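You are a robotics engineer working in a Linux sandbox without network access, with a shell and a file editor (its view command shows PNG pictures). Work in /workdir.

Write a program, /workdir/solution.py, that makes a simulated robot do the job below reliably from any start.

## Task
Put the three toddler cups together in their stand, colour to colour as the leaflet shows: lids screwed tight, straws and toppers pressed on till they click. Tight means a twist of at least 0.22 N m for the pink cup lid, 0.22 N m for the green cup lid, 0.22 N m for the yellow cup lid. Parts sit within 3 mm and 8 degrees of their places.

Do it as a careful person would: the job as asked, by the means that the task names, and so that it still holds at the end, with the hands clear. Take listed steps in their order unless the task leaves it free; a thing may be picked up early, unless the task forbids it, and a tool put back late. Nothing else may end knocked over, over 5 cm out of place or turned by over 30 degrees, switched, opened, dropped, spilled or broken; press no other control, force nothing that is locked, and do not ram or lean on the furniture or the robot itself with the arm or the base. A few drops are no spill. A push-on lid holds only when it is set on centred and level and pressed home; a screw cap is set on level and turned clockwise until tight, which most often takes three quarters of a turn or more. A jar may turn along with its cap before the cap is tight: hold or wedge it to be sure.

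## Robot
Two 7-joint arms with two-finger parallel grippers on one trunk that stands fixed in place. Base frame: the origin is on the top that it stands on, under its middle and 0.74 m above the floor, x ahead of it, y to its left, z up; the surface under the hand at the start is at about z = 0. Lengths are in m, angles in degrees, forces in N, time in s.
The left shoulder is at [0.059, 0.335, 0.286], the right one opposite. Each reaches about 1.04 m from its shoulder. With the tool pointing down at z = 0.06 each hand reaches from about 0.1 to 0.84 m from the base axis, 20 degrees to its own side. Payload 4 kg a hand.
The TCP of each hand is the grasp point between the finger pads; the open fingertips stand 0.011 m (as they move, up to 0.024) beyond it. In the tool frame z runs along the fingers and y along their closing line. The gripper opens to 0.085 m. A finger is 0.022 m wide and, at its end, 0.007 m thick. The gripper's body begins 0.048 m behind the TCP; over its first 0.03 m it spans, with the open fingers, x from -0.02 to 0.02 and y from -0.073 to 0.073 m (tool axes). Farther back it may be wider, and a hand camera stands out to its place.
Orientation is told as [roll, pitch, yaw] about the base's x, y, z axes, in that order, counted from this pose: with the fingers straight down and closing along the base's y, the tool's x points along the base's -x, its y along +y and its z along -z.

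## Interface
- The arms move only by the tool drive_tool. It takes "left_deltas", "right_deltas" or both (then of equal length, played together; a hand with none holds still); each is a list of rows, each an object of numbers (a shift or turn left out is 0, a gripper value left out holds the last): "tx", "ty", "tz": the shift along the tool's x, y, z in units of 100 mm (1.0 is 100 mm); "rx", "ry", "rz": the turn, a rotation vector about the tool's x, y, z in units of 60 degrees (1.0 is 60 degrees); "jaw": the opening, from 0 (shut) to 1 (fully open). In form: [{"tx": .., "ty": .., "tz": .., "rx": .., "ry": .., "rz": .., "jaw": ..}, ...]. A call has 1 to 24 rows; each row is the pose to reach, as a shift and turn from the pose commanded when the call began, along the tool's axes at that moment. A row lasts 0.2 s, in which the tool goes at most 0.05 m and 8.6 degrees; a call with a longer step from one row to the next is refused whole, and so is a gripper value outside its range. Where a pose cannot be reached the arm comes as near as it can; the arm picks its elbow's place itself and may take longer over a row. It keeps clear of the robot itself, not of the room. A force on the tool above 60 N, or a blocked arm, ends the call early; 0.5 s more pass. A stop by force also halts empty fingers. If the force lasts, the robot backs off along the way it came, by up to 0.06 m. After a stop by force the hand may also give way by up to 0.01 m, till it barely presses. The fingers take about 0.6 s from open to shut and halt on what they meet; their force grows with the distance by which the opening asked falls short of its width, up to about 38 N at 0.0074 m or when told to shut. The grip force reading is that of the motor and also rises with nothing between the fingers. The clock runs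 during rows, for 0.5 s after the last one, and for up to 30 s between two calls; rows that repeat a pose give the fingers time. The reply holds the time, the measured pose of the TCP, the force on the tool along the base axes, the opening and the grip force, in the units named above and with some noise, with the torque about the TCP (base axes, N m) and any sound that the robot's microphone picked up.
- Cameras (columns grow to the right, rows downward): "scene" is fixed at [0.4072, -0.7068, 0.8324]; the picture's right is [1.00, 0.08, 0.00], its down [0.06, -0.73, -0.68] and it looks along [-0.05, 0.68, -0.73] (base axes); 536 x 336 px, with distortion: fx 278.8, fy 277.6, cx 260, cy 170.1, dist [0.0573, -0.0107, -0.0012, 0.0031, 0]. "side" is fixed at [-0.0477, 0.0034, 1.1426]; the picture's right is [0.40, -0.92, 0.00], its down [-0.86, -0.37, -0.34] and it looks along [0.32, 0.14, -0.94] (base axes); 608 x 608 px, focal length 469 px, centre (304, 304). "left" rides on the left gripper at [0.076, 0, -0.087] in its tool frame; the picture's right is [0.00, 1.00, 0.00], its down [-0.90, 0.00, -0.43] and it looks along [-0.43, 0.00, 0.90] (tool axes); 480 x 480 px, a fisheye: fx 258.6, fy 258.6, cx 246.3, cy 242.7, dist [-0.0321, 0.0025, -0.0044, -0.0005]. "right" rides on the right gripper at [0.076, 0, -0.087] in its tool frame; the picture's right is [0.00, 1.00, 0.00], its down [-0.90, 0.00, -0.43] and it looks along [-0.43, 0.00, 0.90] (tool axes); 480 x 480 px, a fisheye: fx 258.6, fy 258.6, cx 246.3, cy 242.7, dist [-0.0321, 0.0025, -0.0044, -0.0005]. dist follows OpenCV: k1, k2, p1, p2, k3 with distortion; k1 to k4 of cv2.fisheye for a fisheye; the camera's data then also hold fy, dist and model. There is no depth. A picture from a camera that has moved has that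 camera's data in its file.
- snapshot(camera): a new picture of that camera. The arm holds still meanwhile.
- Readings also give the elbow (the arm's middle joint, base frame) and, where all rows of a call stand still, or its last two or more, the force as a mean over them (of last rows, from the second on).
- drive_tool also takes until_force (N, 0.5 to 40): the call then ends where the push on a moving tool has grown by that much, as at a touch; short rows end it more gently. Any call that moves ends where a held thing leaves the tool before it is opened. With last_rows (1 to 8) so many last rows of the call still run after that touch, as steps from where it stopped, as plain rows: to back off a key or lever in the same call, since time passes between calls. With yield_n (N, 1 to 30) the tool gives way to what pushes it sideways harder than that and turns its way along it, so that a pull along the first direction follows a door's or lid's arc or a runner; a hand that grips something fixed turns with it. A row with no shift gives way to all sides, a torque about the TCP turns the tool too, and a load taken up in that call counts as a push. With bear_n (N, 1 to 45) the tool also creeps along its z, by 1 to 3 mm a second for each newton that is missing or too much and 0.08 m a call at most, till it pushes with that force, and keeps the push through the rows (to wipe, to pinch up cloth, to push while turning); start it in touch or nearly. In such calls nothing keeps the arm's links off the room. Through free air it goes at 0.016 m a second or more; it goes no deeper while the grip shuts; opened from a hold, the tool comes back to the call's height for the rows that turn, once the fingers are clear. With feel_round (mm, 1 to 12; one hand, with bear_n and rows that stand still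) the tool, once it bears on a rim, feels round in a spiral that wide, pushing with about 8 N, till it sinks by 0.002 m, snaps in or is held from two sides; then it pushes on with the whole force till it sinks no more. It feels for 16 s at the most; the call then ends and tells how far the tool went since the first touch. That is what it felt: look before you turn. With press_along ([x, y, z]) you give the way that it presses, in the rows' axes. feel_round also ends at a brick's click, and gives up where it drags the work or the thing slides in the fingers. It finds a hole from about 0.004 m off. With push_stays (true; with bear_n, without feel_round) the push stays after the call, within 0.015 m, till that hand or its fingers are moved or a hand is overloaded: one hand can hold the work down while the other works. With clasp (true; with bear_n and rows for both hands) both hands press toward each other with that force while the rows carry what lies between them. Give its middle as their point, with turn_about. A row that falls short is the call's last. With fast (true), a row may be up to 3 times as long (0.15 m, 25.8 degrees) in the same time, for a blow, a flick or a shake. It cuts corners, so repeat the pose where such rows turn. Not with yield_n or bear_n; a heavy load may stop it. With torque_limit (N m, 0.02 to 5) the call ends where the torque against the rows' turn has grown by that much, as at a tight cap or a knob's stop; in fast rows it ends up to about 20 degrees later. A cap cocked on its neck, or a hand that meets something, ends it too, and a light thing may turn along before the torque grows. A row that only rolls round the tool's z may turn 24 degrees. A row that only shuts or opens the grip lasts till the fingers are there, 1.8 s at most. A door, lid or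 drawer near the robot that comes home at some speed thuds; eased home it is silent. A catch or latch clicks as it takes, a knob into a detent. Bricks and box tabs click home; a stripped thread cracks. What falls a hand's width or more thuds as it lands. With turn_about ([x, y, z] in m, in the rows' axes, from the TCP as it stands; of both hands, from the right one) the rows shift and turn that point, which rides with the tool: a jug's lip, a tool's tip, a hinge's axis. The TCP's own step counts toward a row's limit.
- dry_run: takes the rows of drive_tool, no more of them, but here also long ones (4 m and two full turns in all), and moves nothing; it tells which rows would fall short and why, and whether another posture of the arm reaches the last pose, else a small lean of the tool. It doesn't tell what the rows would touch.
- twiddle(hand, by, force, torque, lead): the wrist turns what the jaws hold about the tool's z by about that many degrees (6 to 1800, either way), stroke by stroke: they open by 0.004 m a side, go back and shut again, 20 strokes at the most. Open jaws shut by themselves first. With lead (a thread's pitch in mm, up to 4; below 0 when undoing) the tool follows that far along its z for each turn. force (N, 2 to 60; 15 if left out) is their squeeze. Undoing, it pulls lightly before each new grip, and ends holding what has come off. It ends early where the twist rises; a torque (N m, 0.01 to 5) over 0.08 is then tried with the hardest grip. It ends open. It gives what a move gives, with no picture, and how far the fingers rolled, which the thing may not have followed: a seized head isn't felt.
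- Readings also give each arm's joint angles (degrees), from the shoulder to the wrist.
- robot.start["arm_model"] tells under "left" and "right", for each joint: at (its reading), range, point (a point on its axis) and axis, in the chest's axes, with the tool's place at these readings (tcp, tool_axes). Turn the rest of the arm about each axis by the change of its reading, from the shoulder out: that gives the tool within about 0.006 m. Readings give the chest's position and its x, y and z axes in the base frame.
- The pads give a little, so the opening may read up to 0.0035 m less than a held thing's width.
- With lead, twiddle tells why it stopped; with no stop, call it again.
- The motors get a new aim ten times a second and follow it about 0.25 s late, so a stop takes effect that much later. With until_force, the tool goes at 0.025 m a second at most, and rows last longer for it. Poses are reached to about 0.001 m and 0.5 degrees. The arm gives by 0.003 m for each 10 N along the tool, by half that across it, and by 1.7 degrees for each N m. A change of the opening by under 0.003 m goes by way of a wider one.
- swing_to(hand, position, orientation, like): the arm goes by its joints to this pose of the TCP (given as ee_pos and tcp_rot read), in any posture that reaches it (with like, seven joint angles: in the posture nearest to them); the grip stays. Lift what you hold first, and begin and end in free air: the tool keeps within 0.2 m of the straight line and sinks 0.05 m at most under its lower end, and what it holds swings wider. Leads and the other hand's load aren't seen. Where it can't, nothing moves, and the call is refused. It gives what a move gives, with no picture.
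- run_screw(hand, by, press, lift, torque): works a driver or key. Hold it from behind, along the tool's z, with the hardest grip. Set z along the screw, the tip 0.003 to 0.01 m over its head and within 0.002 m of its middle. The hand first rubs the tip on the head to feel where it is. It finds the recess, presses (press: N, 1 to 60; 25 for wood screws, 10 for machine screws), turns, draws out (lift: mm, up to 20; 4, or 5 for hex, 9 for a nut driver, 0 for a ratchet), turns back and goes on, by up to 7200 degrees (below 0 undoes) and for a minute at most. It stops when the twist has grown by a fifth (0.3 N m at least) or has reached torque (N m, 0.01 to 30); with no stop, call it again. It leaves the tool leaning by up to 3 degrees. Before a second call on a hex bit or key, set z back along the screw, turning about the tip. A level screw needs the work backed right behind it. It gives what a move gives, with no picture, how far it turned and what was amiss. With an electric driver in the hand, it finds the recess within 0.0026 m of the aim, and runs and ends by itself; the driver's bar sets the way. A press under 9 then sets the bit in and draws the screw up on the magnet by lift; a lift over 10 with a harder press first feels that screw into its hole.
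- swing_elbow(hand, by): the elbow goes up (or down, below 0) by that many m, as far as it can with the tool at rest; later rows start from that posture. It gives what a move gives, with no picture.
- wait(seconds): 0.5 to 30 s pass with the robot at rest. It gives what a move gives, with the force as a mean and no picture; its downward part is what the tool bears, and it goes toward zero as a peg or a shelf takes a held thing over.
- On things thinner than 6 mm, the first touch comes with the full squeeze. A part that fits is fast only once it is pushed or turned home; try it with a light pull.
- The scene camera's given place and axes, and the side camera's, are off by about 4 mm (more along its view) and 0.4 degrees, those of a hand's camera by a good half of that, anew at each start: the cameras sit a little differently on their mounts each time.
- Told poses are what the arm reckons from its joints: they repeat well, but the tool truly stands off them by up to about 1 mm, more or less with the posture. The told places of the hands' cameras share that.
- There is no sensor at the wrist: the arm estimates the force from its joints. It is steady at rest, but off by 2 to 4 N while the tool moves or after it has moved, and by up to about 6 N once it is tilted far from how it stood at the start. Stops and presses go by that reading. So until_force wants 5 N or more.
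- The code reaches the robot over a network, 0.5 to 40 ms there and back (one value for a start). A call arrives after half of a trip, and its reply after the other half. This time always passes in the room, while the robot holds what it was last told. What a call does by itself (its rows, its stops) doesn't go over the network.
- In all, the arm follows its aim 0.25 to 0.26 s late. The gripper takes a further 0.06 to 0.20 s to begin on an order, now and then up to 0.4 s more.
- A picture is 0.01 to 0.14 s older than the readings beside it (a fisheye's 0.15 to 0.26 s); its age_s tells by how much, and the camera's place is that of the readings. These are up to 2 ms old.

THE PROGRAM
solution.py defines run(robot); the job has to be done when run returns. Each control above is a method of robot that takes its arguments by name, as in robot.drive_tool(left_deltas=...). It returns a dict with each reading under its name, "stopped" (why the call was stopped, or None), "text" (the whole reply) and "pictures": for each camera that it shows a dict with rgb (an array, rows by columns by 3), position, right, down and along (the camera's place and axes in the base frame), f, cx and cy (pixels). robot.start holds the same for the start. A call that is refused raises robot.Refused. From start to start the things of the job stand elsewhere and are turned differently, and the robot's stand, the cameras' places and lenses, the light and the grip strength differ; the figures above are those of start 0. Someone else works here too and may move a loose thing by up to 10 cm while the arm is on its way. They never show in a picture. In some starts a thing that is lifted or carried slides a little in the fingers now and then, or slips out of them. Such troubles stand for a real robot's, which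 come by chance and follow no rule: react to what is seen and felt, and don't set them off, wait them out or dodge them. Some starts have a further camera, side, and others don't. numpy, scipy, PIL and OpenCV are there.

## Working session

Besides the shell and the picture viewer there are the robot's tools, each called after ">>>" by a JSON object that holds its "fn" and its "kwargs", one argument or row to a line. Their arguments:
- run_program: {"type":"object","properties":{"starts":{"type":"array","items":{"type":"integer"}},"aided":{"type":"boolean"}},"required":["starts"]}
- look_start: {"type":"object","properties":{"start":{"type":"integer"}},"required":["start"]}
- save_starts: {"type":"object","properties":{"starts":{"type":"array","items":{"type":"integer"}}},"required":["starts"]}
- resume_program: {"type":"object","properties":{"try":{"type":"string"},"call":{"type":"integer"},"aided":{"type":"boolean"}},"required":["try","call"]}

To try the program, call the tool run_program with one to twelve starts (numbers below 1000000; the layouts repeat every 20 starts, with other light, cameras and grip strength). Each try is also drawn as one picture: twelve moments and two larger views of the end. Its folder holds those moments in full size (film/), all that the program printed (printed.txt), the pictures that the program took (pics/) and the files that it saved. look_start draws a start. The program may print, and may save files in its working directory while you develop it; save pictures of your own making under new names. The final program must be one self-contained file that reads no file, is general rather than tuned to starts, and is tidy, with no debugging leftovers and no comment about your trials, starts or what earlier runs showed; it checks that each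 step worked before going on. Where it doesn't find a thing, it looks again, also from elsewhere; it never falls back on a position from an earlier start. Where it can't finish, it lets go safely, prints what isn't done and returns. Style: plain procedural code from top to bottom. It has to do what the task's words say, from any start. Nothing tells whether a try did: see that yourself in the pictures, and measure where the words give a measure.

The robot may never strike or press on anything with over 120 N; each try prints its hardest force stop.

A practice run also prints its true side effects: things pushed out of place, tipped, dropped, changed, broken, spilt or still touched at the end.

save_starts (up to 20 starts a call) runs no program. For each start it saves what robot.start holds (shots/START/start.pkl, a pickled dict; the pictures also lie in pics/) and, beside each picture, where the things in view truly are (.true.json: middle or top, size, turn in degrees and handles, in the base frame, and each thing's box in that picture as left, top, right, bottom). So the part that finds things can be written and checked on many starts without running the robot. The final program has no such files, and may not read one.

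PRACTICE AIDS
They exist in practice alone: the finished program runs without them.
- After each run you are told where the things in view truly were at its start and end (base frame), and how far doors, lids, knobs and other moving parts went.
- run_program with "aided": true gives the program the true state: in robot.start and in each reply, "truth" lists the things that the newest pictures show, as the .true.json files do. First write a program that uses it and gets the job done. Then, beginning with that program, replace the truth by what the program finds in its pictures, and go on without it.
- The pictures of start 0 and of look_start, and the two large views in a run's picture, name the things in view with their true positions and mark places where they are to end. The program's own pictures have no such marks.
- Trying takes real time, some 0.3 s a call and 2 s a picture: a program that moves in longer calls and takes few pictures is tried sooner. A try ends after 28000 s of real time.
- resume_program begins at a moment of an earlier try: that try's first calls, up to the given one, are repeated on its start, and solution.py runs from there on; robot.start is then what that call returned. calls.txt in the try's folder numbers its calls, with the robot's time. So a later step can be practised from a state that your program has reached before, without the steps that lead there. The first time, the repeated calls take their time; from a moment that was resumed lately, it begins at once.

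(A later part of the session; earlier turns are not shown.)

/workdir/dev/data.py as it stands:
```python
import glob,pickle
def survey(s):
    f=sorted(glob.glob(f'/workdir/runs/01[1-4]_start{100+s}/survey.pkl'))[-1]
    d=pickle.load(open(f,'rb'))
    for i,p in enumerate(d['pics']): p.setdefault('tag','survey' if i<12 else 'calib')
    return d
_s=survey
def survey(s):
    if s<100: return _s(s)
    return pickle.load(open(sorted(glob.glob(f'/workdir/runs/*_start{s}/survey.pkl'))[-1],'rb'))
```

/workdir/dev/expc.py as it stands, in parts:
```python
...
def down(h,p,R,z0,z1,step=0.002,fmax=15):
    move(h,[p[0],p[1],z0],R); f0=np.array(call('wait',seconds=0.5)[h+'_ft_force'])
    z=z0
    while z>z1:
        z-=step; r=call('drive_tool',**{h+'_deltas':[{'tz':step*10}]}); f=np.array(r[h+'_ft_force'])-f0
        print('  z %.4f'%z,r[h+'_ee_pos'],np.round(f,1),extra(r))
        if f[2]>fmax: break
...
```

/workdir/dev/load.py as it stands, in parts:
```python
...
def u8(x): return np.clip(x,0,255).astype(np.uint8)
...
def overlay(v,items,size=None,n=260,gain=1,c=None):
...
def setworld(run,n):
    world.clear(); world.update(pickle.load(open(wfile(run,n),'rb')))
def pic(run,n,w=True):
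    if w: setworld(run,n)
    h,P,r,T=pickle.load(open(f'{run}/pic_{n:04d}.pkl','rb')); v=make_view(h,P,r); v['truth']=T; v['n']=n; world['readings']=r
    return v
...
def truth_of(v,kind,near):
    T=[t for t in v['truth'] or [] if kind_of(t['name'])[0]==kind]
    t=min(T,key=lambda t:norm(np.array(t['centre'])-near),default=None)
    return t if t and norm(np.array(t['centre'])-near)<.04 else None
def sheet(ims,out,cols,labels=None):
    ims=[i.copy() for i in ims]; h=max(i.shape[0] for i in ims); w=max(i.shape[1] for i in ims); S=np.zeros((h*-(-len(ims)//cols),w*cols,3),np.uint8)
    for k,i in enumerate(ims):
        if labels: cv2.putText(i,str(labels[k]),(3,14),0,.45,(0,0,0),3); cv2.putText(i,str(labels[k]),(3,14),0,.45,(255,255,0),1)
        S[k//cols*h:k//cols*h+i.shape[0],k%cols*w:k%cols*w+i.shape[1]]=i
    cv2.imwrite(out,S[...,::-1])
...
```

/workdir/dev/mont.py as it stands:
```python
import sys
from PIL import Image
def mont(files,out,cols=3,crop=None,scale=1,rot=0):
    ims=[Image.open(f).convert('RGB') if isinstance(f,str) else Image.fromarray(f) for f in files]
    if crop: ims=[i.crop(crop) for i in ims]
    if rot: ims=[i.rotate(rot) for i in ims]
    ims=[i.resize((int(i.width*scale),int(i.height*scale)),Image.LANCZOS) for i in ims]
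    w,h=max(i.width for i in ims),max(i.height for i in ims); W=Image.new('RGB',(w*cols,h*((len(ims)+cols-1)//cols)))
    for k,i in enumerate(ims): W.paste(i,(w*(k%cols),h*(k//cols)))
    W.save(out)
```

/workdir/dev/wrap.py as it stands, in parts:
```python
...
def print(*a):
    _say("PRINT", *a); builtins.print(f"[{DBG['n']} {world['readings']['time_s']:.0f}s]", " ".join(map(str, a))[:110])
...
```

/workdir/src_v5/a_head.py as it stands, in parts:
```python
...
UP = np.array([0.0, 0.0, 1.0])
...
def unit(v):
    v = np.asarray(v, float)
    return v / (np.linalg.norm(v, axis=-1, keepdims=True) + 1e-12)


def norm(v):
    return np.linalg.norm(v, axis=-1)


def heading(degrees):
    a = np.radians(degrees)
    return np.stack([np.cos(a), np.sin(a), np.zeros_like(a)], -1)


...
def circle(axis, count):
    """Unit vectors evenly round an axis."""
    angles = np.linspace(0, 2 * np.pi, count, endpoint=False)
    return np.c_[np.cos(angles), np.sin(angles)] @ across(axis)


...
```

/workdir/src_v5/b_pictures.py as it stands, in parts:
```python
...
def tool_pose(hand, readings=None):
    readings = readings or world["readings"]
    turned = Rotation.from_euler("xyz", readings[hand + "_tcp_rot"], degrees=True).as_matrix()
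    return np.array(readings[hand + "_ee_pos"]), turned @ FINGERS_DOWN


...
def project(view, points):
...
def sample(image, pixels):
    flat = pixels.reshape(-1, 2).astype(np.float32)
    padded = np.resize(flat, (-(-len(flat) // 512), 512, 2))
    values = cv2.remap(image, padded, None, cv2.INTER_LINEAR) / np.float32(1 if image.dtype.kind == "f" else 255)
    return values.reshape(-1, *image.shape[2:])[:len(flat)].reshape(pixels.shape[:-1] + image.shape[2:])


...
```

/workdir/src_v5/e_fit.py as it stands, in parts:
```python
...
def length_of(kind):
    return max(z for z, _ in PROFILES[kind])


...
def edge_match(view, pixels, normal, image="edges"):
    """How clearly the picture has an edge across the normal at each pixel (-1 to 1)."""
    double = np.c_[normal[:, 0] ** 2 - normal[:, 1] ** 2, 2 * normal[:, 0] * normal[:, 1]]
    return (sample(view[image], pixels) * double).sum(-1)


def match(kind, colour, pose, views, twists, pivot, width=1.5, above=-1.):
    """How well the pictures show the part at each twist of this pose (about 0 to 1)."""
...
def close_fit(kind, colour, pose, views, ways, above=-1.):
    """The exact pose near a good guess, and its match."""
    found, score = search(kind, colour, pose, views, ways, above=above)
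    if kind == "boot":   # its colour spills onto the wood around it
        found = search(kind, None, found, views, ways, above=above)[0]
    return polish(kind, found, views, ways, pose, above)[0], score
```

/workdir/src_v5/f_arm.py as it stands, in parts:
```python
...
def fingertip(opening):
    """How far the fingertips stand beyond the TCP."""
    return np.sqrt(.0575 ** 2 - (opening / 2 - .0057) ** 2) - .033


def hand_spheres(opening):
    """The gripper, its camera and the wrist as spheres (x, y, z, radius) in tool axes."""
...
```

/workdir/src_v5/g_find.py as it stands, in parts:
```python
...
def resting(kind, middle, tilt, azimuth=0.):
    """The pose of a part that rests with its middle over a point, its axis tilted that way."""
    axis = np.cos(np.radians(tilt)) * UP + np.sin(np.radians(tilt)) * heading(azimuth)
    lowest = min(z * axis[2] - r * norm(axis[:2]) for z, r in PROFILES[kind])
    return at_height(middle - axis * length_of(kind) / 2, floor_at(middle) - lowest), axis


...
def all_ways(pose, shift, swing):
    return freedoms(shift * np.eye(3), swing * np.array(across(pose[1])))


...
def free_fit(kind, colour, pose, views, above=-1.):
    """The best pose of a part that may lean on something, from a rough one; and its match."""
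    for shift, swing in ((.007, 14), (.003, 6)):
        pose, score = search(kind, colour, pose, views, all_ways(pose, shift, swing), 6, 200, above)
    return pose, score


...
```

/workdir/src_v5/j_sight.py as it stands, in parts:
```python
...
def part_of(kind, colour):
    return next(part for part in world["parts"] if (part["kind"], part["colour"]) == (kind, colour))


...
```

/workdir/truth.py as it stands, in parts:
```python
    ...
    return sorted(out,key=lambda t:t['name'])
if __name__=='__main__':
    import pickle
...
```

```bash
cd /workdir; export OMP_NUM_THREADS=1 OPENBLAS_NUM_THREADS=1; cat > dev/b3.py <<'E'
exec(open('dev/load.py').read())
run='runs/028_start400'; ims=[]
for n in (365,378):
    v=pic(run,n); tcp,ax=tool_pose(v['hand'],v['readings']); w=v['readings'][v['hand']+'_width']; k=2
    im=u8(cv2.resize(255*(v['rgb'].clip(0,255)/255.)**.5,None,fx=k,fy=k,interpolation=cv2.INTER_CUBIC)).copy()
    for s in hand_spheres(w)[:14]:
        c=tcp+ax@s[:3]; p=project(v,c); r=s[3]/norm(c-v['eye'])*v['focal'][0]
        if np.abs(p).max()<2000: cv2.circle(im,tuple((p*k).astype(int)),int(r*k),(255,0,0),1)
    for x in (-.0135,0,.0135):
      for sd in (1,-1):
        p=project(v,tcp+ax@[x,sd*(w/2+.026),fingertip(w)-.047]); cv2.circle(im,tuple((p*k).astype(int)),4,(0,255,0),-1)
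    ims.append(im[400:])
sheet(ims,'v/b1.png',1)
run='runs/028_start412'; ims=[]; L=[]
for n in (308,312,317):
    v=pic(run,n); t=truth_of(v,'cup',np.array([.188,.382,.029])); print(t)
    a=heading(t.get('turn',0.)); ims.append(overlay(v,[('cup',(np.array([5,5,5.]),UP))],size=.15,n=320,c=np.array(t['centre']))); L.append(n)
for n in (331,334,352):
    v=pic(run,n); ims.append(cv2.resize(u8(v['rgb']),(320,320))); L.append(n)
for n in (369,475,479):
    v=pic(run,n); ims.append(overlay(v,[('cup',(np.array([.281,-.152,.018]),UP))],size=.15,n=320)); L.append(n)
sheet(ims,'v/b2.png',3,L)
E
python3 dev/b3.py
```

```text
{'name': 'yellow toddler cup', 'centre': [0.187, 0.383, 0.03], 'size': [0.052, 0.052, 0.095], 'yaw': -37.0, 'tilt': 90, 'foot_top_z': [-0.002, 0.062]}
{'name': 'yellow toddler cup', 'centre': [0.187, 0.383, 0.03], 'size': [0.052, 0.052, 0.095], 'yaw': -37.0, 'tilt': 90, 'foot_top_z': [-0.002, 0.062]}
{'name': 'yellow toddler cup', 'centre': [0.187, 0.383, 0.03], 'size': [0.052, 0.052, 0.095], 'yaw': -37.0, 'tilt': 90, 'foot_top_z': [-0.002, 0.062]}
```

View /workdir/v/b1.png

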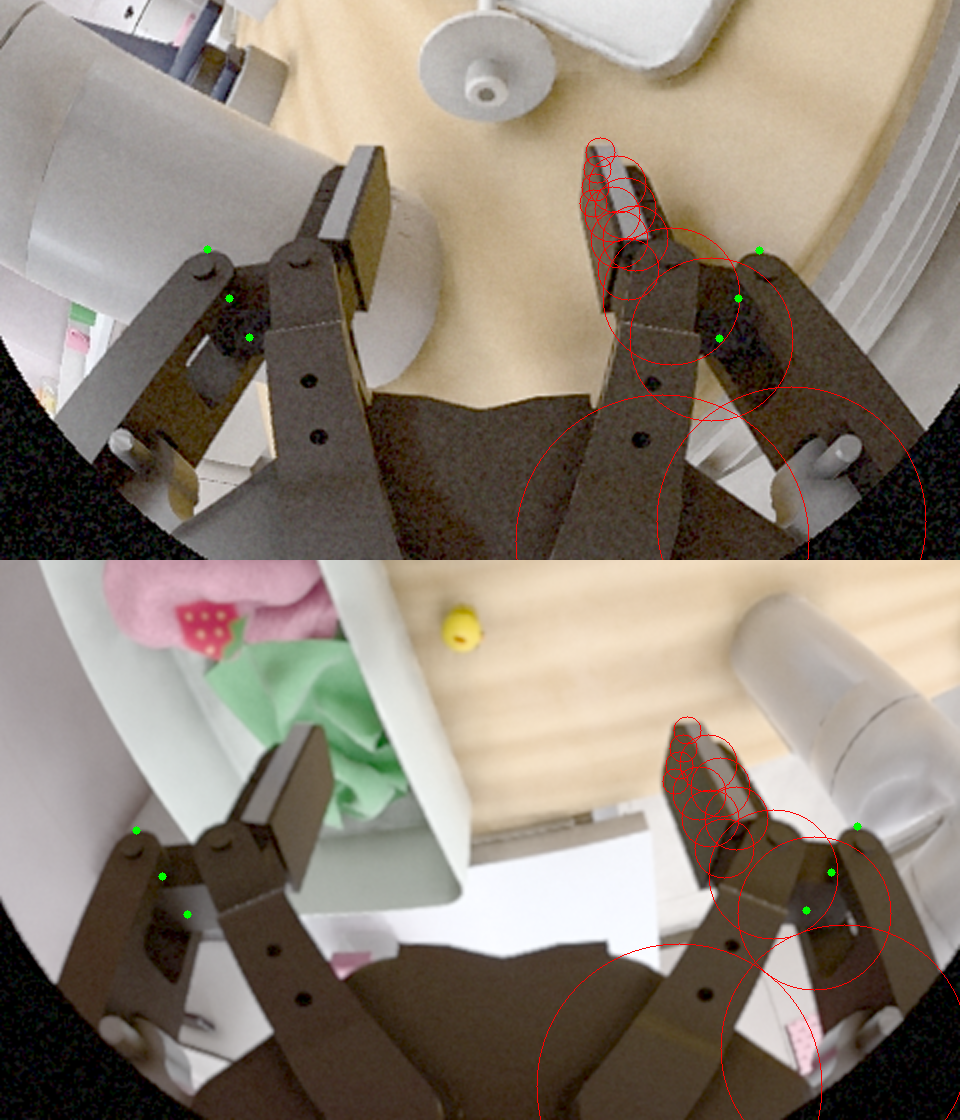

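View /workdir/v/b2.png

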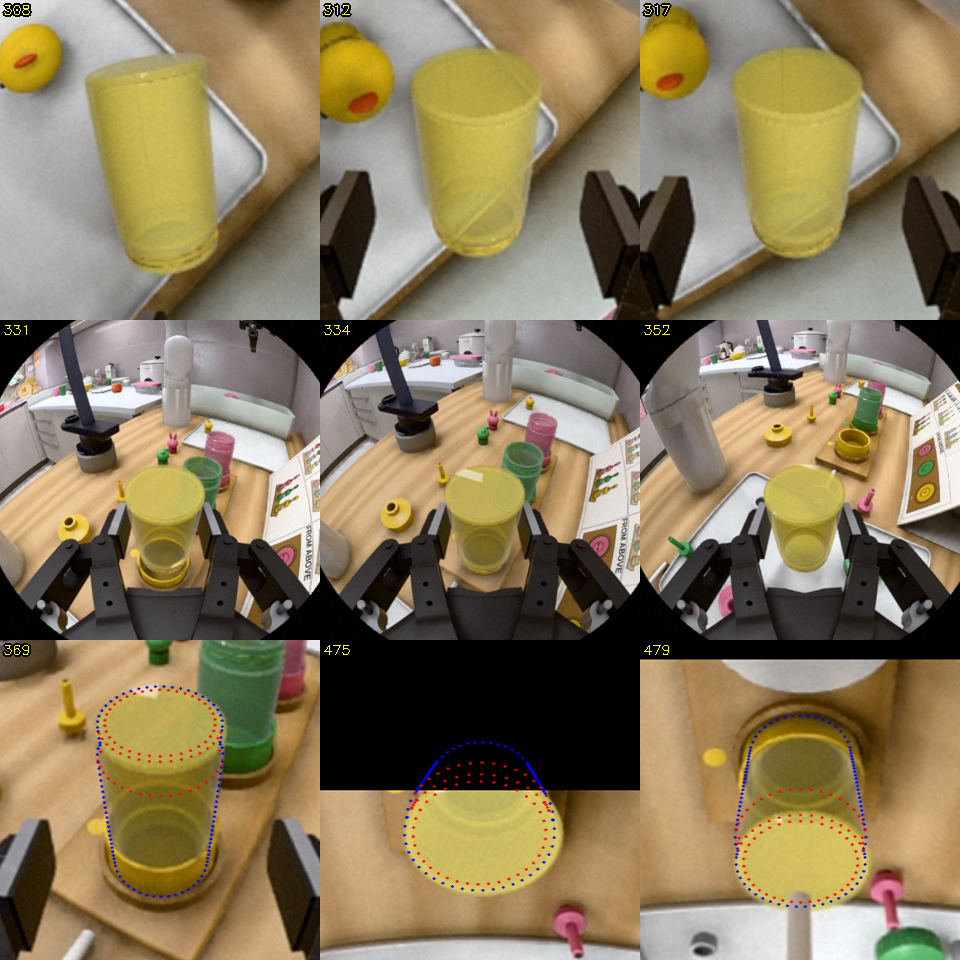

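```bash
cd /workdir; export OMP_NUM_THREADS=1 OPENBLAS_NUM_THREADS=1
cat > dev/b4.py <<'E'
"""list close views of cups/boots/lids with their true tilt"""
exec(open('dev/load.py').read())
out=[]
for run in sorted(glob.glob('runs/019_*')+glob.glob('runs/023_*')+glob.glob('runs/028_*')):
    who=None
    for l in open(run+'/log.txt'):
        if '=== FIT' in l: who=l.split()[4:6]
        m=re.match(r'\[(\d+) \d+s\] measure (\d) score (\S+) \[(.*?)\] err \[(.*?)\] tilt (\S+)/(\d+)',l)
        if m and who and who[1] in ('cup','boot','lid','topper','straw'):
            out.append((run,int(m[1]),who[0],who[1],int(m[2]),float(m[3]),np.array(m[4].split(),float),float(m[6]),int(m[7])))
pickle.dump(out,open('v/closeviews.pkl','wb'))
import collections
print(collections.Counter((o[3],o[8]>20) for o in out))
for o in out:
    if o[8]>20 and o[3] in('cup','boot','lid') and o[4]==2: print(o[:6],o[7:])
E
python3 dev/b4.py; grep -l "cup:.*t\(8\|9\|1[0-9]\)[0-9] " runs/0*/log.txt; grep -l "boot:0...t\(8\|9\|1[0-9]\)[0-9] " runs/0*/log.txt
```

```text
Counter({('boot', False): 179, ('cup', False): 151, ('lid', False): 112, ('straw', False): 101, ('topper', False): 97, ('topper', True): 25, ('straw', True): 22, ('cup', True): 9})
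('runs/023_start302', 222, 'pink', 'cup', 2, 0.88) (88.7, 90)
('runs/023_start304', 222, 'pink', 'cup', 2, 0.87) (97.1, 96)
('runs/028_start412', 312, 'yellow', 'cup', 2, 0.72) (88.8, 90)
('runs/028_start412', 317, 'yellow', 'cup', 2, 0.72) (88.8, 90)
runs/018_start11/log.txt
runs/018_start12/log.txt
runs/018_start14/log.txt
runs/018_start17/log.txt
runs/018_start5/log.txt
runs/018_start8/log.txt
runs/019_start201/log.txt
runs/019_start208/log.txt
runs/019_start209/log.txt
runs/019_start213/log.txt
runs/019_start215/log.txt
runs/019_start216/log.txt
runs/019_start219/log.txt
runs/023_start300/log.txt
runs/023_start302/log.txt
runs/023_start304/log.txt
runs/023_start305/log.txt
runs/023_start307/log.txt
runs/023_start310/log.txt
runs/023_start311/log.txt
runs/023_start314/log.txt
runs/023_start317/log.txt
runs/028_start400/log.txt
runs/028_start405/log.txt
runs/028_start407/log.txt
runs/028_start410/log.txt
runs/028_start411/log.txt
runs/028_start412/log.txt
runs/028_start414/log.txt
runs/028_start417/log.txt
```

```bash
cd /workdir; export OMP_NUM_THREADS=1 OPENBLAS_NUM_THREADS=1; grep -o "[pgy]\(cup\|boot\|lid\):0\.[0-9]*t[1-9][0-9]\+" runs/0{19,23,28}*/log.txt; cat > dev/b5.py <<'E'
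exec(open('dev/load.py').read())
O=pickle.load(open('v/closeviews.pkl','rb')); ims=[]; L=[]
sel=[o for o in O if o[3]=='cup' and o[8]>20]+[o for o in O if o[3]=='cup' and o[8]<20][::10][:11]
for o in sel:
    v=pic(o[0],o[1]); ims.append(overlay(v,[('cup',(np.array([5,5,5.]),UP))],size=.13,n=256,c=o[6])); L.append(f'{o[0][-3:]} {o[1]}')
sheet(ims,'v/b2.png',5,L)
E
python3 dev/b5.py
```

```text
runs/023_start302/log.txt:pcup:0.84t89
runs/023_start304/log.txt:pcup:0.80t95
runs/023_start305/log.txt:pboot:0.74t19
runs/028_start412/log.txt:ycup:0.76t89
```

View /workdir/v/b2.png

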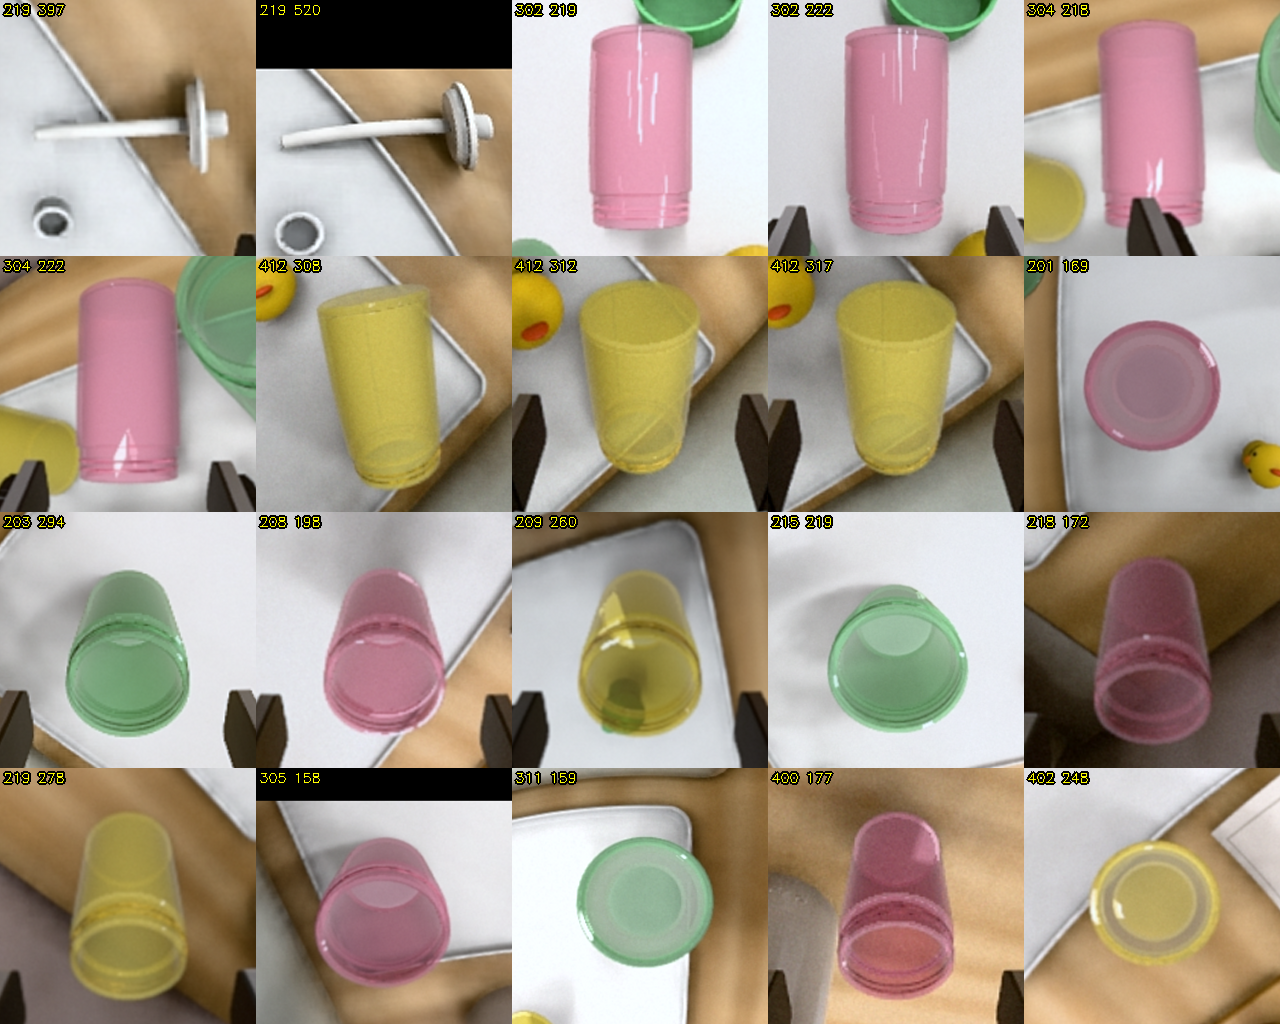

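```bash
cd /workdir; export OMP_NUM_THREADS=1 OPENBLAS_NUM_THREADS=1; cat > dev/b6.py <<'E'
exec(open('dev/load.py').read())
def upended(kind,pose): return pose[0]+length_of(kind)*pose[1],-pose[1]
def ribs(pose,view):
    out=circle(pose[1],48); z=np.arange(.080,.0921,.0005)
    pts=pose[0]+z[:,None,None]*pose[1]+.0248*out
    px=project(view,pts); along=project(view,pts+.001*np.cross(pose[1],out))
    normal=unit(along-px)[...,::-1]*[1,-1]
    facing=(unit(view['eye']-pts)*out).sum(-1)
    ok=(facing>max(.2,.6*facing.max()))&(sample(view['clear'],px)>.5)
    if ok.sum()<30: return np.nan,0
    return edge_match(view,px[ok],normal[ok]).mean(),facing[ok].mean()
if __name__=='__main__' and len(sys.argv)==1:
  O=pickle.load(open('v/closeviews.pkl','rb')); rows=[]
  for o in O:
    if o[3]!='cup' or (o[0].endswith('219') and o[8]>20): continue
    v=pic(o[0],o[1]); part=part_of('cup',o[2])
    if o[8]>20:
        w=[l for l in open(o[0]+'/log.txt')]; setworld(o[0],o[1]+40); 
        best=None
        for az in range(0,360,20):
            p=resting('cup',o[6],90,az); s=match('cup',o[2],p,[v],np.zeros((1,6)),o[6],3)[0]
            if best is None or s>best[0]: best=s,p
        pose=free_fit('cup',o[2],best[1],[v])[0]
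        if np.nan_to_num(ribs(pose,v)[0])<np.nan_to_num(ribs(upended('cup',pose),v)[0]): pose=upended('cup',pose)
    else: pose=(o[6]-.047*UP,UP)
    res=[]
    for p in (pose,upended('cup',pose)):
        q,s=close_fit('cup',o[2],p,[v],all_ways(p,.003,3)); res+=[s,ribs(q,v)[0],ribs(upended('cup',q),v)[0]]
    rows.append([*res,ribs(pose,v)[1],o[8]])
    if o[8]>20 or res[3]>res[0]-.02 or res[1]-res[2]<.15 or res[5]-res[4]<.1: print(o[0][-3:],o[1],o[2],np.round(rows[-1],2),flush=True)
  R=np.array(rows); np.save('v/ribs.npy',R); print(np.nanpercentile(R,[0,5,50,95,100],axis=0).round(2), np.isnan(R).sum(0))
E
timeout 550 python3 dev/b6.py
```

```text
201 169 pink [0.94  nan  nan 0.97  nan  nan 0.   0.  ]
201 173 pink [0.9  0.51 0.6  0.91 0.88 0.54 0.32 0.  ]
201 206 green [0.95  nan  nan 0.98  nan  nan 0.   0.  ]
201 209 green [0.92  nan  nan 0.93  nan  nan 0.   0.  ]
201 242 yellow [0.89  nan  nan 0.93  nan  nan 0.   0.  ]
201 246 yellow [0.89 0.54 0.59 0.87 0.83 0.56 0.57 0.  ]
201 249 yellow [0.88 0.53 0.6  0.86 0.81 0.62 0.56 0.  ]
203 252 pink [0.92  nan  nan 0.97  nan  nan 0.   0.  ]
203 257 pink [0.91 0.48 0.79 0.91 0.8  0.47 0.32 0.  ]
203 290 green [0.91  nan  nan 0.95  nan  nan 0.   0.  ]
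203 294 green [0.83 0.6  0.76 0.82 0.88 0.65 0.31 0.  ]
203 332 yellow [0.79 0.68 0.37 0.76 0.72 0.66 0.55 0.  ]
206 175 pink [0.91  nan  nan 0.93  nan  nan 0.   0.  ]
206 178 pink [0.89 0.58 0.64 0.89 0.79 0.54 0.32 0.  ]
206 210 green [0.76 0.68 0.38 0.78 0.67 0.7  0.53 0.  ]
206 213 green [0.75 0.63 0.38 0.77 0.65 0.61 0.55 0.  ]
206 247 yellow [0.91  nan  nan 0.92  nan  nan 0.   0.  ]
206 251 yellow [0.91 0.66 0.74 0.9  0.92 0.68 0.31 0.  ]
208 194 pink [0.9   nan  nan 0.97  nan  nan 0.   0.  ]
208 198 pink [0.89 0.59 0.69 0.88 0.7  0.55 0.33 0.  ]
208 230 green [0.95  nan  nan 0.97  nan  nan 0.   0.  ]
208 234 green [0.81 0.44 0.79 0.83 0.84 0.46 0.34 0.  ]
208 268 yellow [0.77 0.64 0.44 0.76 0.54 0.63 0.41 0.  ]
208 272 yellow [0.8  0.53 0.42 0.75 0.61 0.55 0.57 0.  ]
209 182 pink [0.89  nan  nan 0.95  nan  nan 0.   0.  ]
209 186 pink [0.86 0.57 0.83 0.87 0.88 0.61 0.31 0.  ]
209 219 green [0.71 0.59 0.6  0.74 0.78 0.59 0.53 0.  ]
209 222 green [0.7  0.6  0.59 0.73 0.76 0.63 0.56 0.  ]
209 256 yellow [0.91  nan  nan 0.93  nan  nan 0.   0.  ]
209 260 yellow [0.86 0.64 0.84 0.87 0.89 0.67 0.31 0.  ]
213 170 pink [0.88  nan  nan 0.93  nan  nan 0.   0.  ]
213 173 pink [0.92 0.48 0.7  0.91 0.87 0.48 0.34 0.  ]
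213 207 green [0.89  nan  nan 0.94  nan  nan 0.   0.  ]
213 211 green [0.82 0.53 0.57 0.82 0.83 0.55 0.55 0.  ]
213 214 green [0.82 0.67 0.61 0.83 0.82 0.69 0.56 0.  ]
213 247 yellow [0.94  nan  nan 0.96  nan  nan 0.   0.  ]
213 251 yellow [0.89 0.69 0.83 0.9  0.89 0.61 0.32 0.  ]
215 181 pink [0.79  nan  nan 0.85  nan  nan 0.   0.  ]
215 185 pink [0.91 0.41 0.81 0.9  0.91 0.5  0.33 0.  ]
215 223 green [0.88 0.59 0.66 0.88 0.85 0.58 0.55 0.  ]
215 259 yellow [0.7  0.64 0.82 0.68 0.74 0.64 0.31 0.  ]
216 174 pink [0.85 0.54 0.64 0.91 0.77 0.56 0.54 0.  ]
216 177 pink [0.87 0.56 0.56 0.9  0.77 0.58 0.56 0.  ]
216 210 green [0.91  nan  nan 0.9   nan  nan 0.   0.  ]
216 214 green [0.91 0.55 0.58 0.83 0.83 0.57 0.56 0.  ]
216 247 yellow [0.94  nan  nan 0.96  nan  nan 0.   0.  ]
216 251 yellow [0.81 0.5  0.85 0.81 0.83 0.49 0.32 0.  ]
218 172 pink [0.86 0.5  0.5  0.87 0.77 0.54 0.54 0.  ]
218 175 pink [0.87 0.54 0.5  0.87 0.71 0.56 0.56 0.  ]
218 209 green [0.91  nan  nan 0.94  nan  nan 0.   0.  ]
218 213 green [0.84 0.67 0.78 0.85 0.83 0.59 0.33 0.  ]
218 249 yellow [0.78 0.68 0.73 0.74 0.7  0.74 0.36 0.  ]
218 253 yellow [0.8  0.46 0.57 0.77 0.77 0.5  0.56 0.  ]
219 185 pink [0.85 0.51 0.63 0.89 0.8  0.53 0.54 0.  ]
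219 188 pink [0.85 0.56 0.62 0.9  0.77 0.57 0.56 0.  ]
219 222 green [0.92  nan  nan 0.96  nan  nan 0.   0.  ]
219 226 green [0.87 0.63 0.88 0.89 0.94 0.58 0.32 0.  ]
219 278 yellow [0.81 0.57 0.34 0.8  0.67 0.61 0.54 0.  ]
219 281 yellow [0.8  0.61 0.35 0.77 0.55 0.63 0.55 0.  ]
300 101 green [0.89  nan  nan 0.94  nan  nan 0.   0.  ]
300 105 green [0.81 0.65 0.82 0.81 0.95 0.68 0.32 0.  ]
300 161 green [0.91  nan  nan 0.94  nan  nan 0.   0.  ]
300 165 green [0.8  0.68 0.84 0.81 0.88 0.64 0.32 0.  ]
302 159 pink [0.88  nan  nan 0.94  nan  nan 0.   0.  ]
302 162 pink [0.9  0.56 0.85 0.91 0.9  0.65 0.3  0.  ]
302 219 pink [ 0.89  0.04  0.    0.8   0.05  0.04  0.85 90.  ]
302 222 pink [ 0.9   0.26 -0.19  0.75 -0.16  0.28  0.81 90.  ]
304 158 pink [0.91 0.62 0.7  0.89 0.77 0.61 0.35 0.  ]
304 162 pink [0.85 0.51 0.6  0.86 0.77 0.54 0.56 0.  ]
304 218 pink [ 0.89  0.11 -0.07  0.82 -0.05  0.13  0.73 96.  ]
304 222 pink [ 0.85  0.17 -0.03  0.81  0.01  0.17  0.84 96.  ]
305 158 pink [0.9  0.62  nan 0.9   nan 0.6  0.21 0.  ]
305 162 pink [0.88 0.43 0.47 0.78 0.58 0.44 0.73 0.  ]
305 217 pink [0.91 0.71  nan 0.9   nan 0.64 0.21 0.  ]
305 221 pink [0.88 0.51 0.47 0.77 0.62 0.47 0.73 0.  ]
307 251 pink [0.88 0.7  0.8  0.89 0.84 0.66 0.28 0.  ]
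307 254 pink [0.88 0.66 0.71 0.89 0.79 0.63 0.32 0.  ]
310 170 pink [0.91  nan  nan 0.98  nan  nan 0.   0.  ]
310 174 pink [0.89 0.58 0.49 0.87 0.7  0.57 0.56 0.  ]
310 229 pink [0.9   nan  nan 0.97  nan  nan 0.   0.  ]
310 233 pink [0.86 0.53 0.59 0.85 0.79 0.53 0.57 0.  ]
311 159 green [0.92  nan  nan 0.93  nan  nan 0.   0.  ]
311 163 green [0.8  0.66 0.75 0.82 0.87 0.52 0.34 0.  ]
314 232 green [0.97  nan  nan 0.99  nan  nan 0.   0.  ]
314 236 green [0.8  0.6  0.77 0.83 0.77 0.54 0.33 0.  ]
314 292 green [0.98  nan  nan 0.99  nan  nan 0.   0.  ]
314 296 green [0.84 0.6  0.72 0.84 0.65 0.63 0.33 0.  ]
317 157 green [0.9   nan  nan 0.93  nan  nan 0.   0.  ]
317 161 green [0.84 0.51 0.71 0.82 0.9  0.52 0.32 0.  ]
317 217 green [0.96  nan  nan 0.98  nan  nan 0.   0.  ]
317 221 green [0.83 0.48 0.57 0.82 0.65 0.48 0.31 0.  ]
400 177 pink [0.93 0.5  0.48 0.89 0.82 0.54 0.55 0.  ]
400 181 pink [0.91 0.45 0.46 0.88 0.68 0.47 0.56 0.  ]
400 216 green [0.91  nan  nan 0.96  nan  nan 0.   0.  ]
400 220 green [0.85 0.77 0.86 0.86 0.87 0.76 0.32 0.  ]
400 251 yellow [0.9   nan  nan 0.92  nan  nan 0.   0.  ]
400 255 yellow [0.89 0.63 0.9  0.89 0.93 0.65 0.31 0.  ]
402 177 pink [0.91  nan  nan 0.97  nan  nan 0.   0.  ]
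402 181 pink [0.89 0.64 0.6  0.88 0.65 0.63 0.32 0.  ]
402 214 green [0.93  nan  nan 0.96  nan  nan 0.   0.  ]
402 218 green [0.86 0.64 0.8  0.86 0.9  0.62 0.31 0.  ]
402 248 yellow [0.88  nan  nan 0.87  nan  nan 0.   0.  ]
402 251 yellow [0.71 0.6  0.74 0.72 0.76 0.6  0.35 0.  ]
404 169 pink [0.91 0.54 0.55 0.9  0.74 0.56 0.35 0.  ]
404 173 pink [0.86 0.5  0.49 0.86 0.68 0.48 0.55 0.  ]
404 207 green [0.94  nan  nan 0.93  nan  nan 0.   0.  ]
404 211 green [0.86 0.66 0.76 0.83 0.84 0.64 0.31 0.  ]
404 245 yellow [0.91  nan  nan 0.95  nan  nan 0.   0.  ]
404 249 yellow [0.9  0.58 0.83 0.91 0.92 0.55 0.31 0.  ]
405 177 pink [0.91 0.7   nan 0.91  nan 0.68 0.21 0.  ]
405 181 pink [0.88 0.51 0.45 0.78 0.61 0.47 0.72 0.  ]
405 216 green [0.89  nan  nan 0.97  nan  nan 0.   0.  ]
405 220 green [0.89 0.52 0.69 0.9  0.86 0.61 0.55 0.  ]
405 250 yellow [0.8  0.57 0.51 0.79 0.68 0.63 0.54 0.  ]
405 253 yellow [0.8  0.57 0.52 0.77 0.63 0.56 0.56 0.  ]
407 221 pink [0.91  nan  nan 0.95  nan  nan 0.   0.  ]
407 224 pink [0.92 0.59 0.63 0.92 0.87 0.55 0.33 0.  ]
407 262 green [0.88 0.43 0.64 0.87 0.84 0.49 0.56 0.  ]
407 295 yellow [0.93  nan  nan 0.96  nan  nan 0.   0.  ]
407 299 yellow [0.84 0.46 0.58 0.85 0.68 0.45 0.33 0.  ]
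410 175 pink [0.94  nan  nan 0.98  nan  nan 0.   0.  ]
410 179 pink [0.88 0.53 0.52 0.87 0.78 0.57 0.55 0.  ]
410 213 green [0.75 0.64  nan 0.75  nan 0.67 0.26 0.  ]
410 217 green [0.74 0.48 0.66 0.74 0.84 0.51 0.31 0.  ]
410 252 yellow [0.92 0.71 0.44 0.84 0.65 0.74 0.54 0.  ]
410 255 yellow [0.92 0.72 0.5  0.85 0.79 0.78 0.55 0.  ]
411 178 pink [0.9   nan  nan 0.97  nan  nan 0.   0.  ]
411 182 pink [0.9  0.45 0.68 0.89 0.87 0.49 0.56 0.  ]
411 209 green [0.92  nan  nan 0.95  nan  nan 0.   0.  ]
411 213 green [0.8  0.54 0.72 0.81 0.81 0.61 0.32 0.  ]
411 246 yellow [0.97  nan  nan 0.99  nan  nan 0.   0.  ]
411 250 yellow [0.91 0.71 0.68 0.9  0.8  0.66 0.32 0.  ]
412 171 pink [0.88  nan  nan 0.92  nan  nan 0.   0.  ]
412 175 pink [0.91 0.45 0.7  0.91 0.79 0.43 0.31 0.  ]
412 208 green [0.81 0.62 0.83 0.8  0.84 0.57 0.31 0.  ]
412 212 green [0.87 0.52 0.65 0.88 0.86 0.55 0.55 0.  ]
412 246 yellow [0.92  nan  nan 0.93  nan  nan 0.   0.  ]
412 250 yellow [0.85 0.61 0.57 0.85 0.82 0.61 0.56 0.  ]
412 253 yellow [0.86 0.63 0.64 0.85 0.86 0.62 0.55 0.  ]
412 308 yellow [ 0.82  0.59 -0.06  0.74 -0.08  0.57  0.71 90.  ]
412 312 yellow [ 0.83  0.56  0.16  0.71  0.09  0.44  0.47 90.  ]
412 317 yellow [ 0.84  0.68  0.15  0.71  0.09  0.66  0.48 90.  ]
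414 188 pink [0.91 0.58 0.82 0.89 0.81 0.66 0.34 0.  ]
414 192 pink [0.91 0.52 0.58 0.85 0.78 0.51 0.57 0.  ]
414 225 green [0.97  nan  nan 0.99  nan  nan 0.   0.  ]
414 229 green [0.82 0.56 0.57 0.85 0.69 0.52 0.34 0.  ]
414 263 yellow [0.76 0.69 0.54 0.75 0.72 0.71 0.55 0.  ]
414 266 yellow [0.75 0.71 0.52 0.71 0.67 0.7  0.57 0.  ]
417 176 pink [0.89 0.61 0.73 0.87 0.68 0.59 0.32 0.  ]
417 180 pink [0.91 0.59 0.5  0.87 0.7  0.57 0.55 0.  ]
417 213 green [0.96  nan  nan 0.98  nan  nan 0.   0.  ]
417 217 green [0.82 0.71 0.54 0.84 0.67 0.72 0.31 0.  ]
417 250 yellow [0.97  nan  nan 0.99  nan  nan 0.   0.  ]
417 254 yellow [0.83 0.6  0.82 0.84 0.91 0.62 0.3  0.  ]
[[ 0.7   0.04 -0.19  0.68 -0.16  0.04  0.    0.  ]
 [ 0.75  0.43  0.15  0.74  0.09  0.44  0.    0.  ]
 [ 0.89  0.58  0.61  0.88  0.78  0.58  0.32  0.  ]
 [ 0.95  0.71  0.84  0.98  0.91  0.72  0.59  0.  ]
 [ 0.98  0.77  0.9   0.99  0.95  0.78  0.85 96.  ]] [ 0 52 56  0 56 52  0  0]
```

```bash
cd /workdir; cat dev/stress.py dev/build.py dev/sub.py; sed -n 1,60p dev/fake.py
```

```text
# ======================================================= STRESS (practice only: my own forced drops and pops)
SR = {}
_logged_command = command
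def command(name, **a):
    part = world["current"]
    if name == "swing_to" and part and part["holder"] == a["hand"] and part["kind"] in SR["drop"] and SR["rng"].random() < .8:
        SR["drop"].remove(part["kind"]); h = a["hand"]; u = SR["rng"].uniform(.15, 1)
        j = joints_of(h) + u * (np.array(a["like"]) - joints_of(h)); pos, ax = forward(h, j)[2:]
        _logged_command("swing_to", hand=h, position=pos.tolist(), orientation=Rotation.from_matrix(ax @ FINGERS_DOWN).as_euler("xyz", degrees=True).tolist(), like=j.tolist())
        _say("!!! FORCED DROP", _nm(part), held_pose(part))
        set_opening(h, min(opening_of(h) + (.045 if part["kind"] in ("seal", "straw") else .02), FULL_OPENING)); _logged_command("wait", seconds=1); set_opening(h, 0)
        raise RuntimeError("the held thing left the tool (forced)")
    return _logged_command(name, **a)
_insert = insert
def insert(part, closing):
    ok = _insert(part, closing)
    if ok and part["kind"] == "topper" and SR["pop"]:
        SR["pop"] = False; h = part["holder"]; tcp, ax = tool_pose(h); _say("!!! FORCED POP")
        for k in (1, 2, 3):
            if beneath(part)["clicked"]: drive(h, tcp + .001 * k * unit(ax[:, 1] * [1, 1, 0]), ax)
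        drive(h, tcp, ax)
    return ok
_next_part = next_part
def next_part():
    for p in world["parts"]:
        if p["colour"] != SR["colour"]: p["tries"] = TRIES
    return _next_part()
_logged_run = run
def run(robot):
    seed = int(abs(robot.start["left_ee_pos"][0] * 1e4 + robot.start["right_ee_pos"][1] * 1e4) + robot.start["pictures"]["left"]["rgb"].sum() % 1000)
    r = SR["rng"] = np.random.default_rng(seed)
    SR.update(colour=("pink", "green")[r.integers(2)], drop=[str(k) for k in r.choice(STEPS, 4, replace=False)], pop=r.random() < .5)
    builtins.print("stress", SR["colour"], SR["drop"], SR["pop"])
    _logged_run(robot)
"""build.py [final | debug [world.pkl]]"""
import sys,glob,base64,zlib,re
src="\n\n\n".join(open(f).read().strip("\n") for f in sorted(glob.glob('/workdir/src/*.py')))+"\n"
if sys.argv[1] in('debug','stress'):
    state,n='',0
    if len(sys.argv)>2:
        state=base64.b64encode(zlib.compress(open(sys.argv[2],'rb').read())).decode(); n=int(re.search(r'world_(\d+)',sys.argv[2]).group(1)); print('resume at call',n)
    src+=f"\nSTATE={state!r}\nCALL0={n}\nREFUSED_UNCOUNTED=0\n"+open('/workdir/dev/wrap.py').read()
if sys.argv[1]=='stress': src+=open('/workdir/dev/stress.py').read()
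open('/workdir/solution.py','w').write(src); compile(src,'solution.py','exec'); print(len(src.splitlines()),'lines')
def sub(f,a,b):
    s=open(f).read(); assert s.count(a)==1,(f,a[:80],s.count(a)); open(f,'w').write(s.replace(a,b))
def cut(f,a,b,new):
    s=open(f).read(); assert s.count(a)==1,(f,a,s.count(a)); i=s.index(a); j=s.index(b,i+1) if b else len(s); open(f,'w').write(s[:i]+new+s[j:])
"""kinematic fake: python3 dev/fake.py layout..."""
import sys,os,pickle,time,glob,builtins
src="\n\n\n".join(open(f).read().strip("\n") for f in sorted(glob.glob('/workdir/src/*.py')))+"\n"
PATCH='''
import pickle
class Fake:
    class Refused(Exception): pass
    def __init__(s,W):
        s.W=W; s.t=0; s.j={h:parked(h)[2] for h in HANDS}; s.w={h:.085 for h in HANDS}; s.held={h:None for h in HANDS}; s.tq={h:0. for h in HANDS}
        s.true={(p["kind"],p["colour"]):p["pose"] for p in W["parts"]}; s.start=s.reply(); s.worst=(1,None); s.sw=0
    def reply(s,stopped=None,text=""):
        r={"time_s":s.t,"stopped":stopped,"text":text and "heard: "+text,**({"heard":text} if text else {})}
        for h in HANDS:
            tcp,ax=forward(h,s.j[h])[2:]
            r.update({h+"_ee_pos":tcp,h+"_tcp_rot":Rotation.from_matrix(ax@FINGERS_DOWN).as_euler("xyz",degrees=True),h+"_joint angles":s.j[h],h+"_width":s.w[h],h+"_grip_force":0,h+"_ft_force":[0,0,0],h+"_torque":[0,0,s.tq[h]]})
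        return r
    def wait(s,seconds): s.t+=seconds; return s.reply()
    def snapshot(s,camera): return {**s.reply(),"pictures":{camera:{}}}
    def swing_to(s,hand,position,orientation,like):
        dt=np.abs(s.j[hand]-like).max()/19+.6; s.t+=dt; s.sw+=dt; s.j[hand]=np.array(like); s.follow(hand); return s.reply()
    def follow(s,h):
        if s.held[h]:
            k,(f,a)=s.held[h]; tcp,ax=forward(h,s.j[h])[2:]; s.true[k]=(tcp+ax@f,ax@a)
    def setpose(s,h,tcp,ax):
        q=postures(h,tcp,ax,elbows=s.j[h][2]*SIDE[h]+np.array([0,-3,3,-8,8,-20,20]))
        c=np.nan_to_num(travel(q,s.j[h])+np.where(np.minimum(q-JOINT_LOW,JOINT_HIGH-q).min(-1)<0,1e3,0),nan=1e4); k=c.argmin()
        if c[k]>60: _say("!!! IK JUMP",h,c[k],s.j[h].round(),q[k].round())
        if c[k]<1e3: s.j[h]=q[k]
        s.follow(h)
    def drive_tool(s,**a):
        h="left" if "left_deltas" in a else "right"; rows=a[h+"_deltas"]; tcp,ax=forward(h,s.j[h])[2:]; prev=np.zeros(6); text=""
        assert 1<=len(rows)<=24
        s.t+=.5
        for r in rows:
            d=np.array([r.get(k,0) for k in ("tx","ty","tz","rx","ry","rz")])*[.1,.1,.1,60,60,60]; e=d-prev; prev=d
            if norm(e[:3])>.05 or norm(e[3:])>(24 if norm(e[:5])<1e-9 else 8.6): raise s.Refused("long row")
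            s.t+=max(.2,norm(e[:3])/.025 if "until_force" in a else 0)
            s.setpose(h,tcp+ax@d[:3],ax@Rotation.from_rotvec(d[3:],degrees=True).as_matrix())
            if s.held[h] and s.held[other(h)] and d[5]: s.tq[h]+=.12*e[5]; s.tq[other(h)]-=.12*e[5]
            if "bear_n" in a and s.held[h] and d[5]:
                t,x=forward(h,s.j[h])[2:]; s.setpose(h,t-UP*.006*d[5]/620,x)
            if s.held[h] and s.held[h][0][0] in CLICKING and "until_force" not in a and (ax@e[:3])[2]<0:
                (k,c),f=s.held[h][0],s.true[s.held[h][0]][0]
                if norm((f-ring_place(c,0))[:2])<.01 and f[2]<=SEATED[k]+.0005: return s.reply(None,"snap")
            if s.held[h] and "until_force" in a:
                (k,c),f=s.held[h][0],s.true[s.held[h][0]][0]; z=LID_SET_ON if k=="lid" else SEATED[k]
                if norm((f-ring_place(c,0))[:2])<.01 and f[2]<=z and (ax@e[:3])[2]<0:
                    t,x=forward(h,s.j[h])[2:]; s.setpose(h,t+UP*(z-f[2]),x); return s.reply("changed by as much as was asked","snap"*(k in CLICKING))
            if "jaw" in r:
                s.t+=.8; w=r["jaw"]*.085; t,x=forward(h,s.j[h])[2:]
                if w>s.w[h]: s.held[h]=None; s.tq={h:0. for h in HANDS}
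                elif w==0:
                    for key,(f,axis) in s.true.items():
                        P=t+np.array([(u,0,fingertip(.03 if key[0] in ("seal","straw","topper") else .055)-v) for u in np.linspace(-.011,.011,12) for v in np.linspace(0.0005,.02,12)])@x.T-f
                        hh=P@axis; rr=norm(P-hh[:,None]*axis); R=radius_at(key[0],hh); ww=2*np.sqrt(np.where(R>rr,R*R-rr*rr,0)).max()
                        if ww>w: w=ww; s.held[h]=(key,((f-t)@x,axis@x))
                s.w[h]=w
        return s.reply()
def look(hand): command("wait",seconds=.5); command("snapshot",camera=hand); return {}
def refresh(v,p): return []
```

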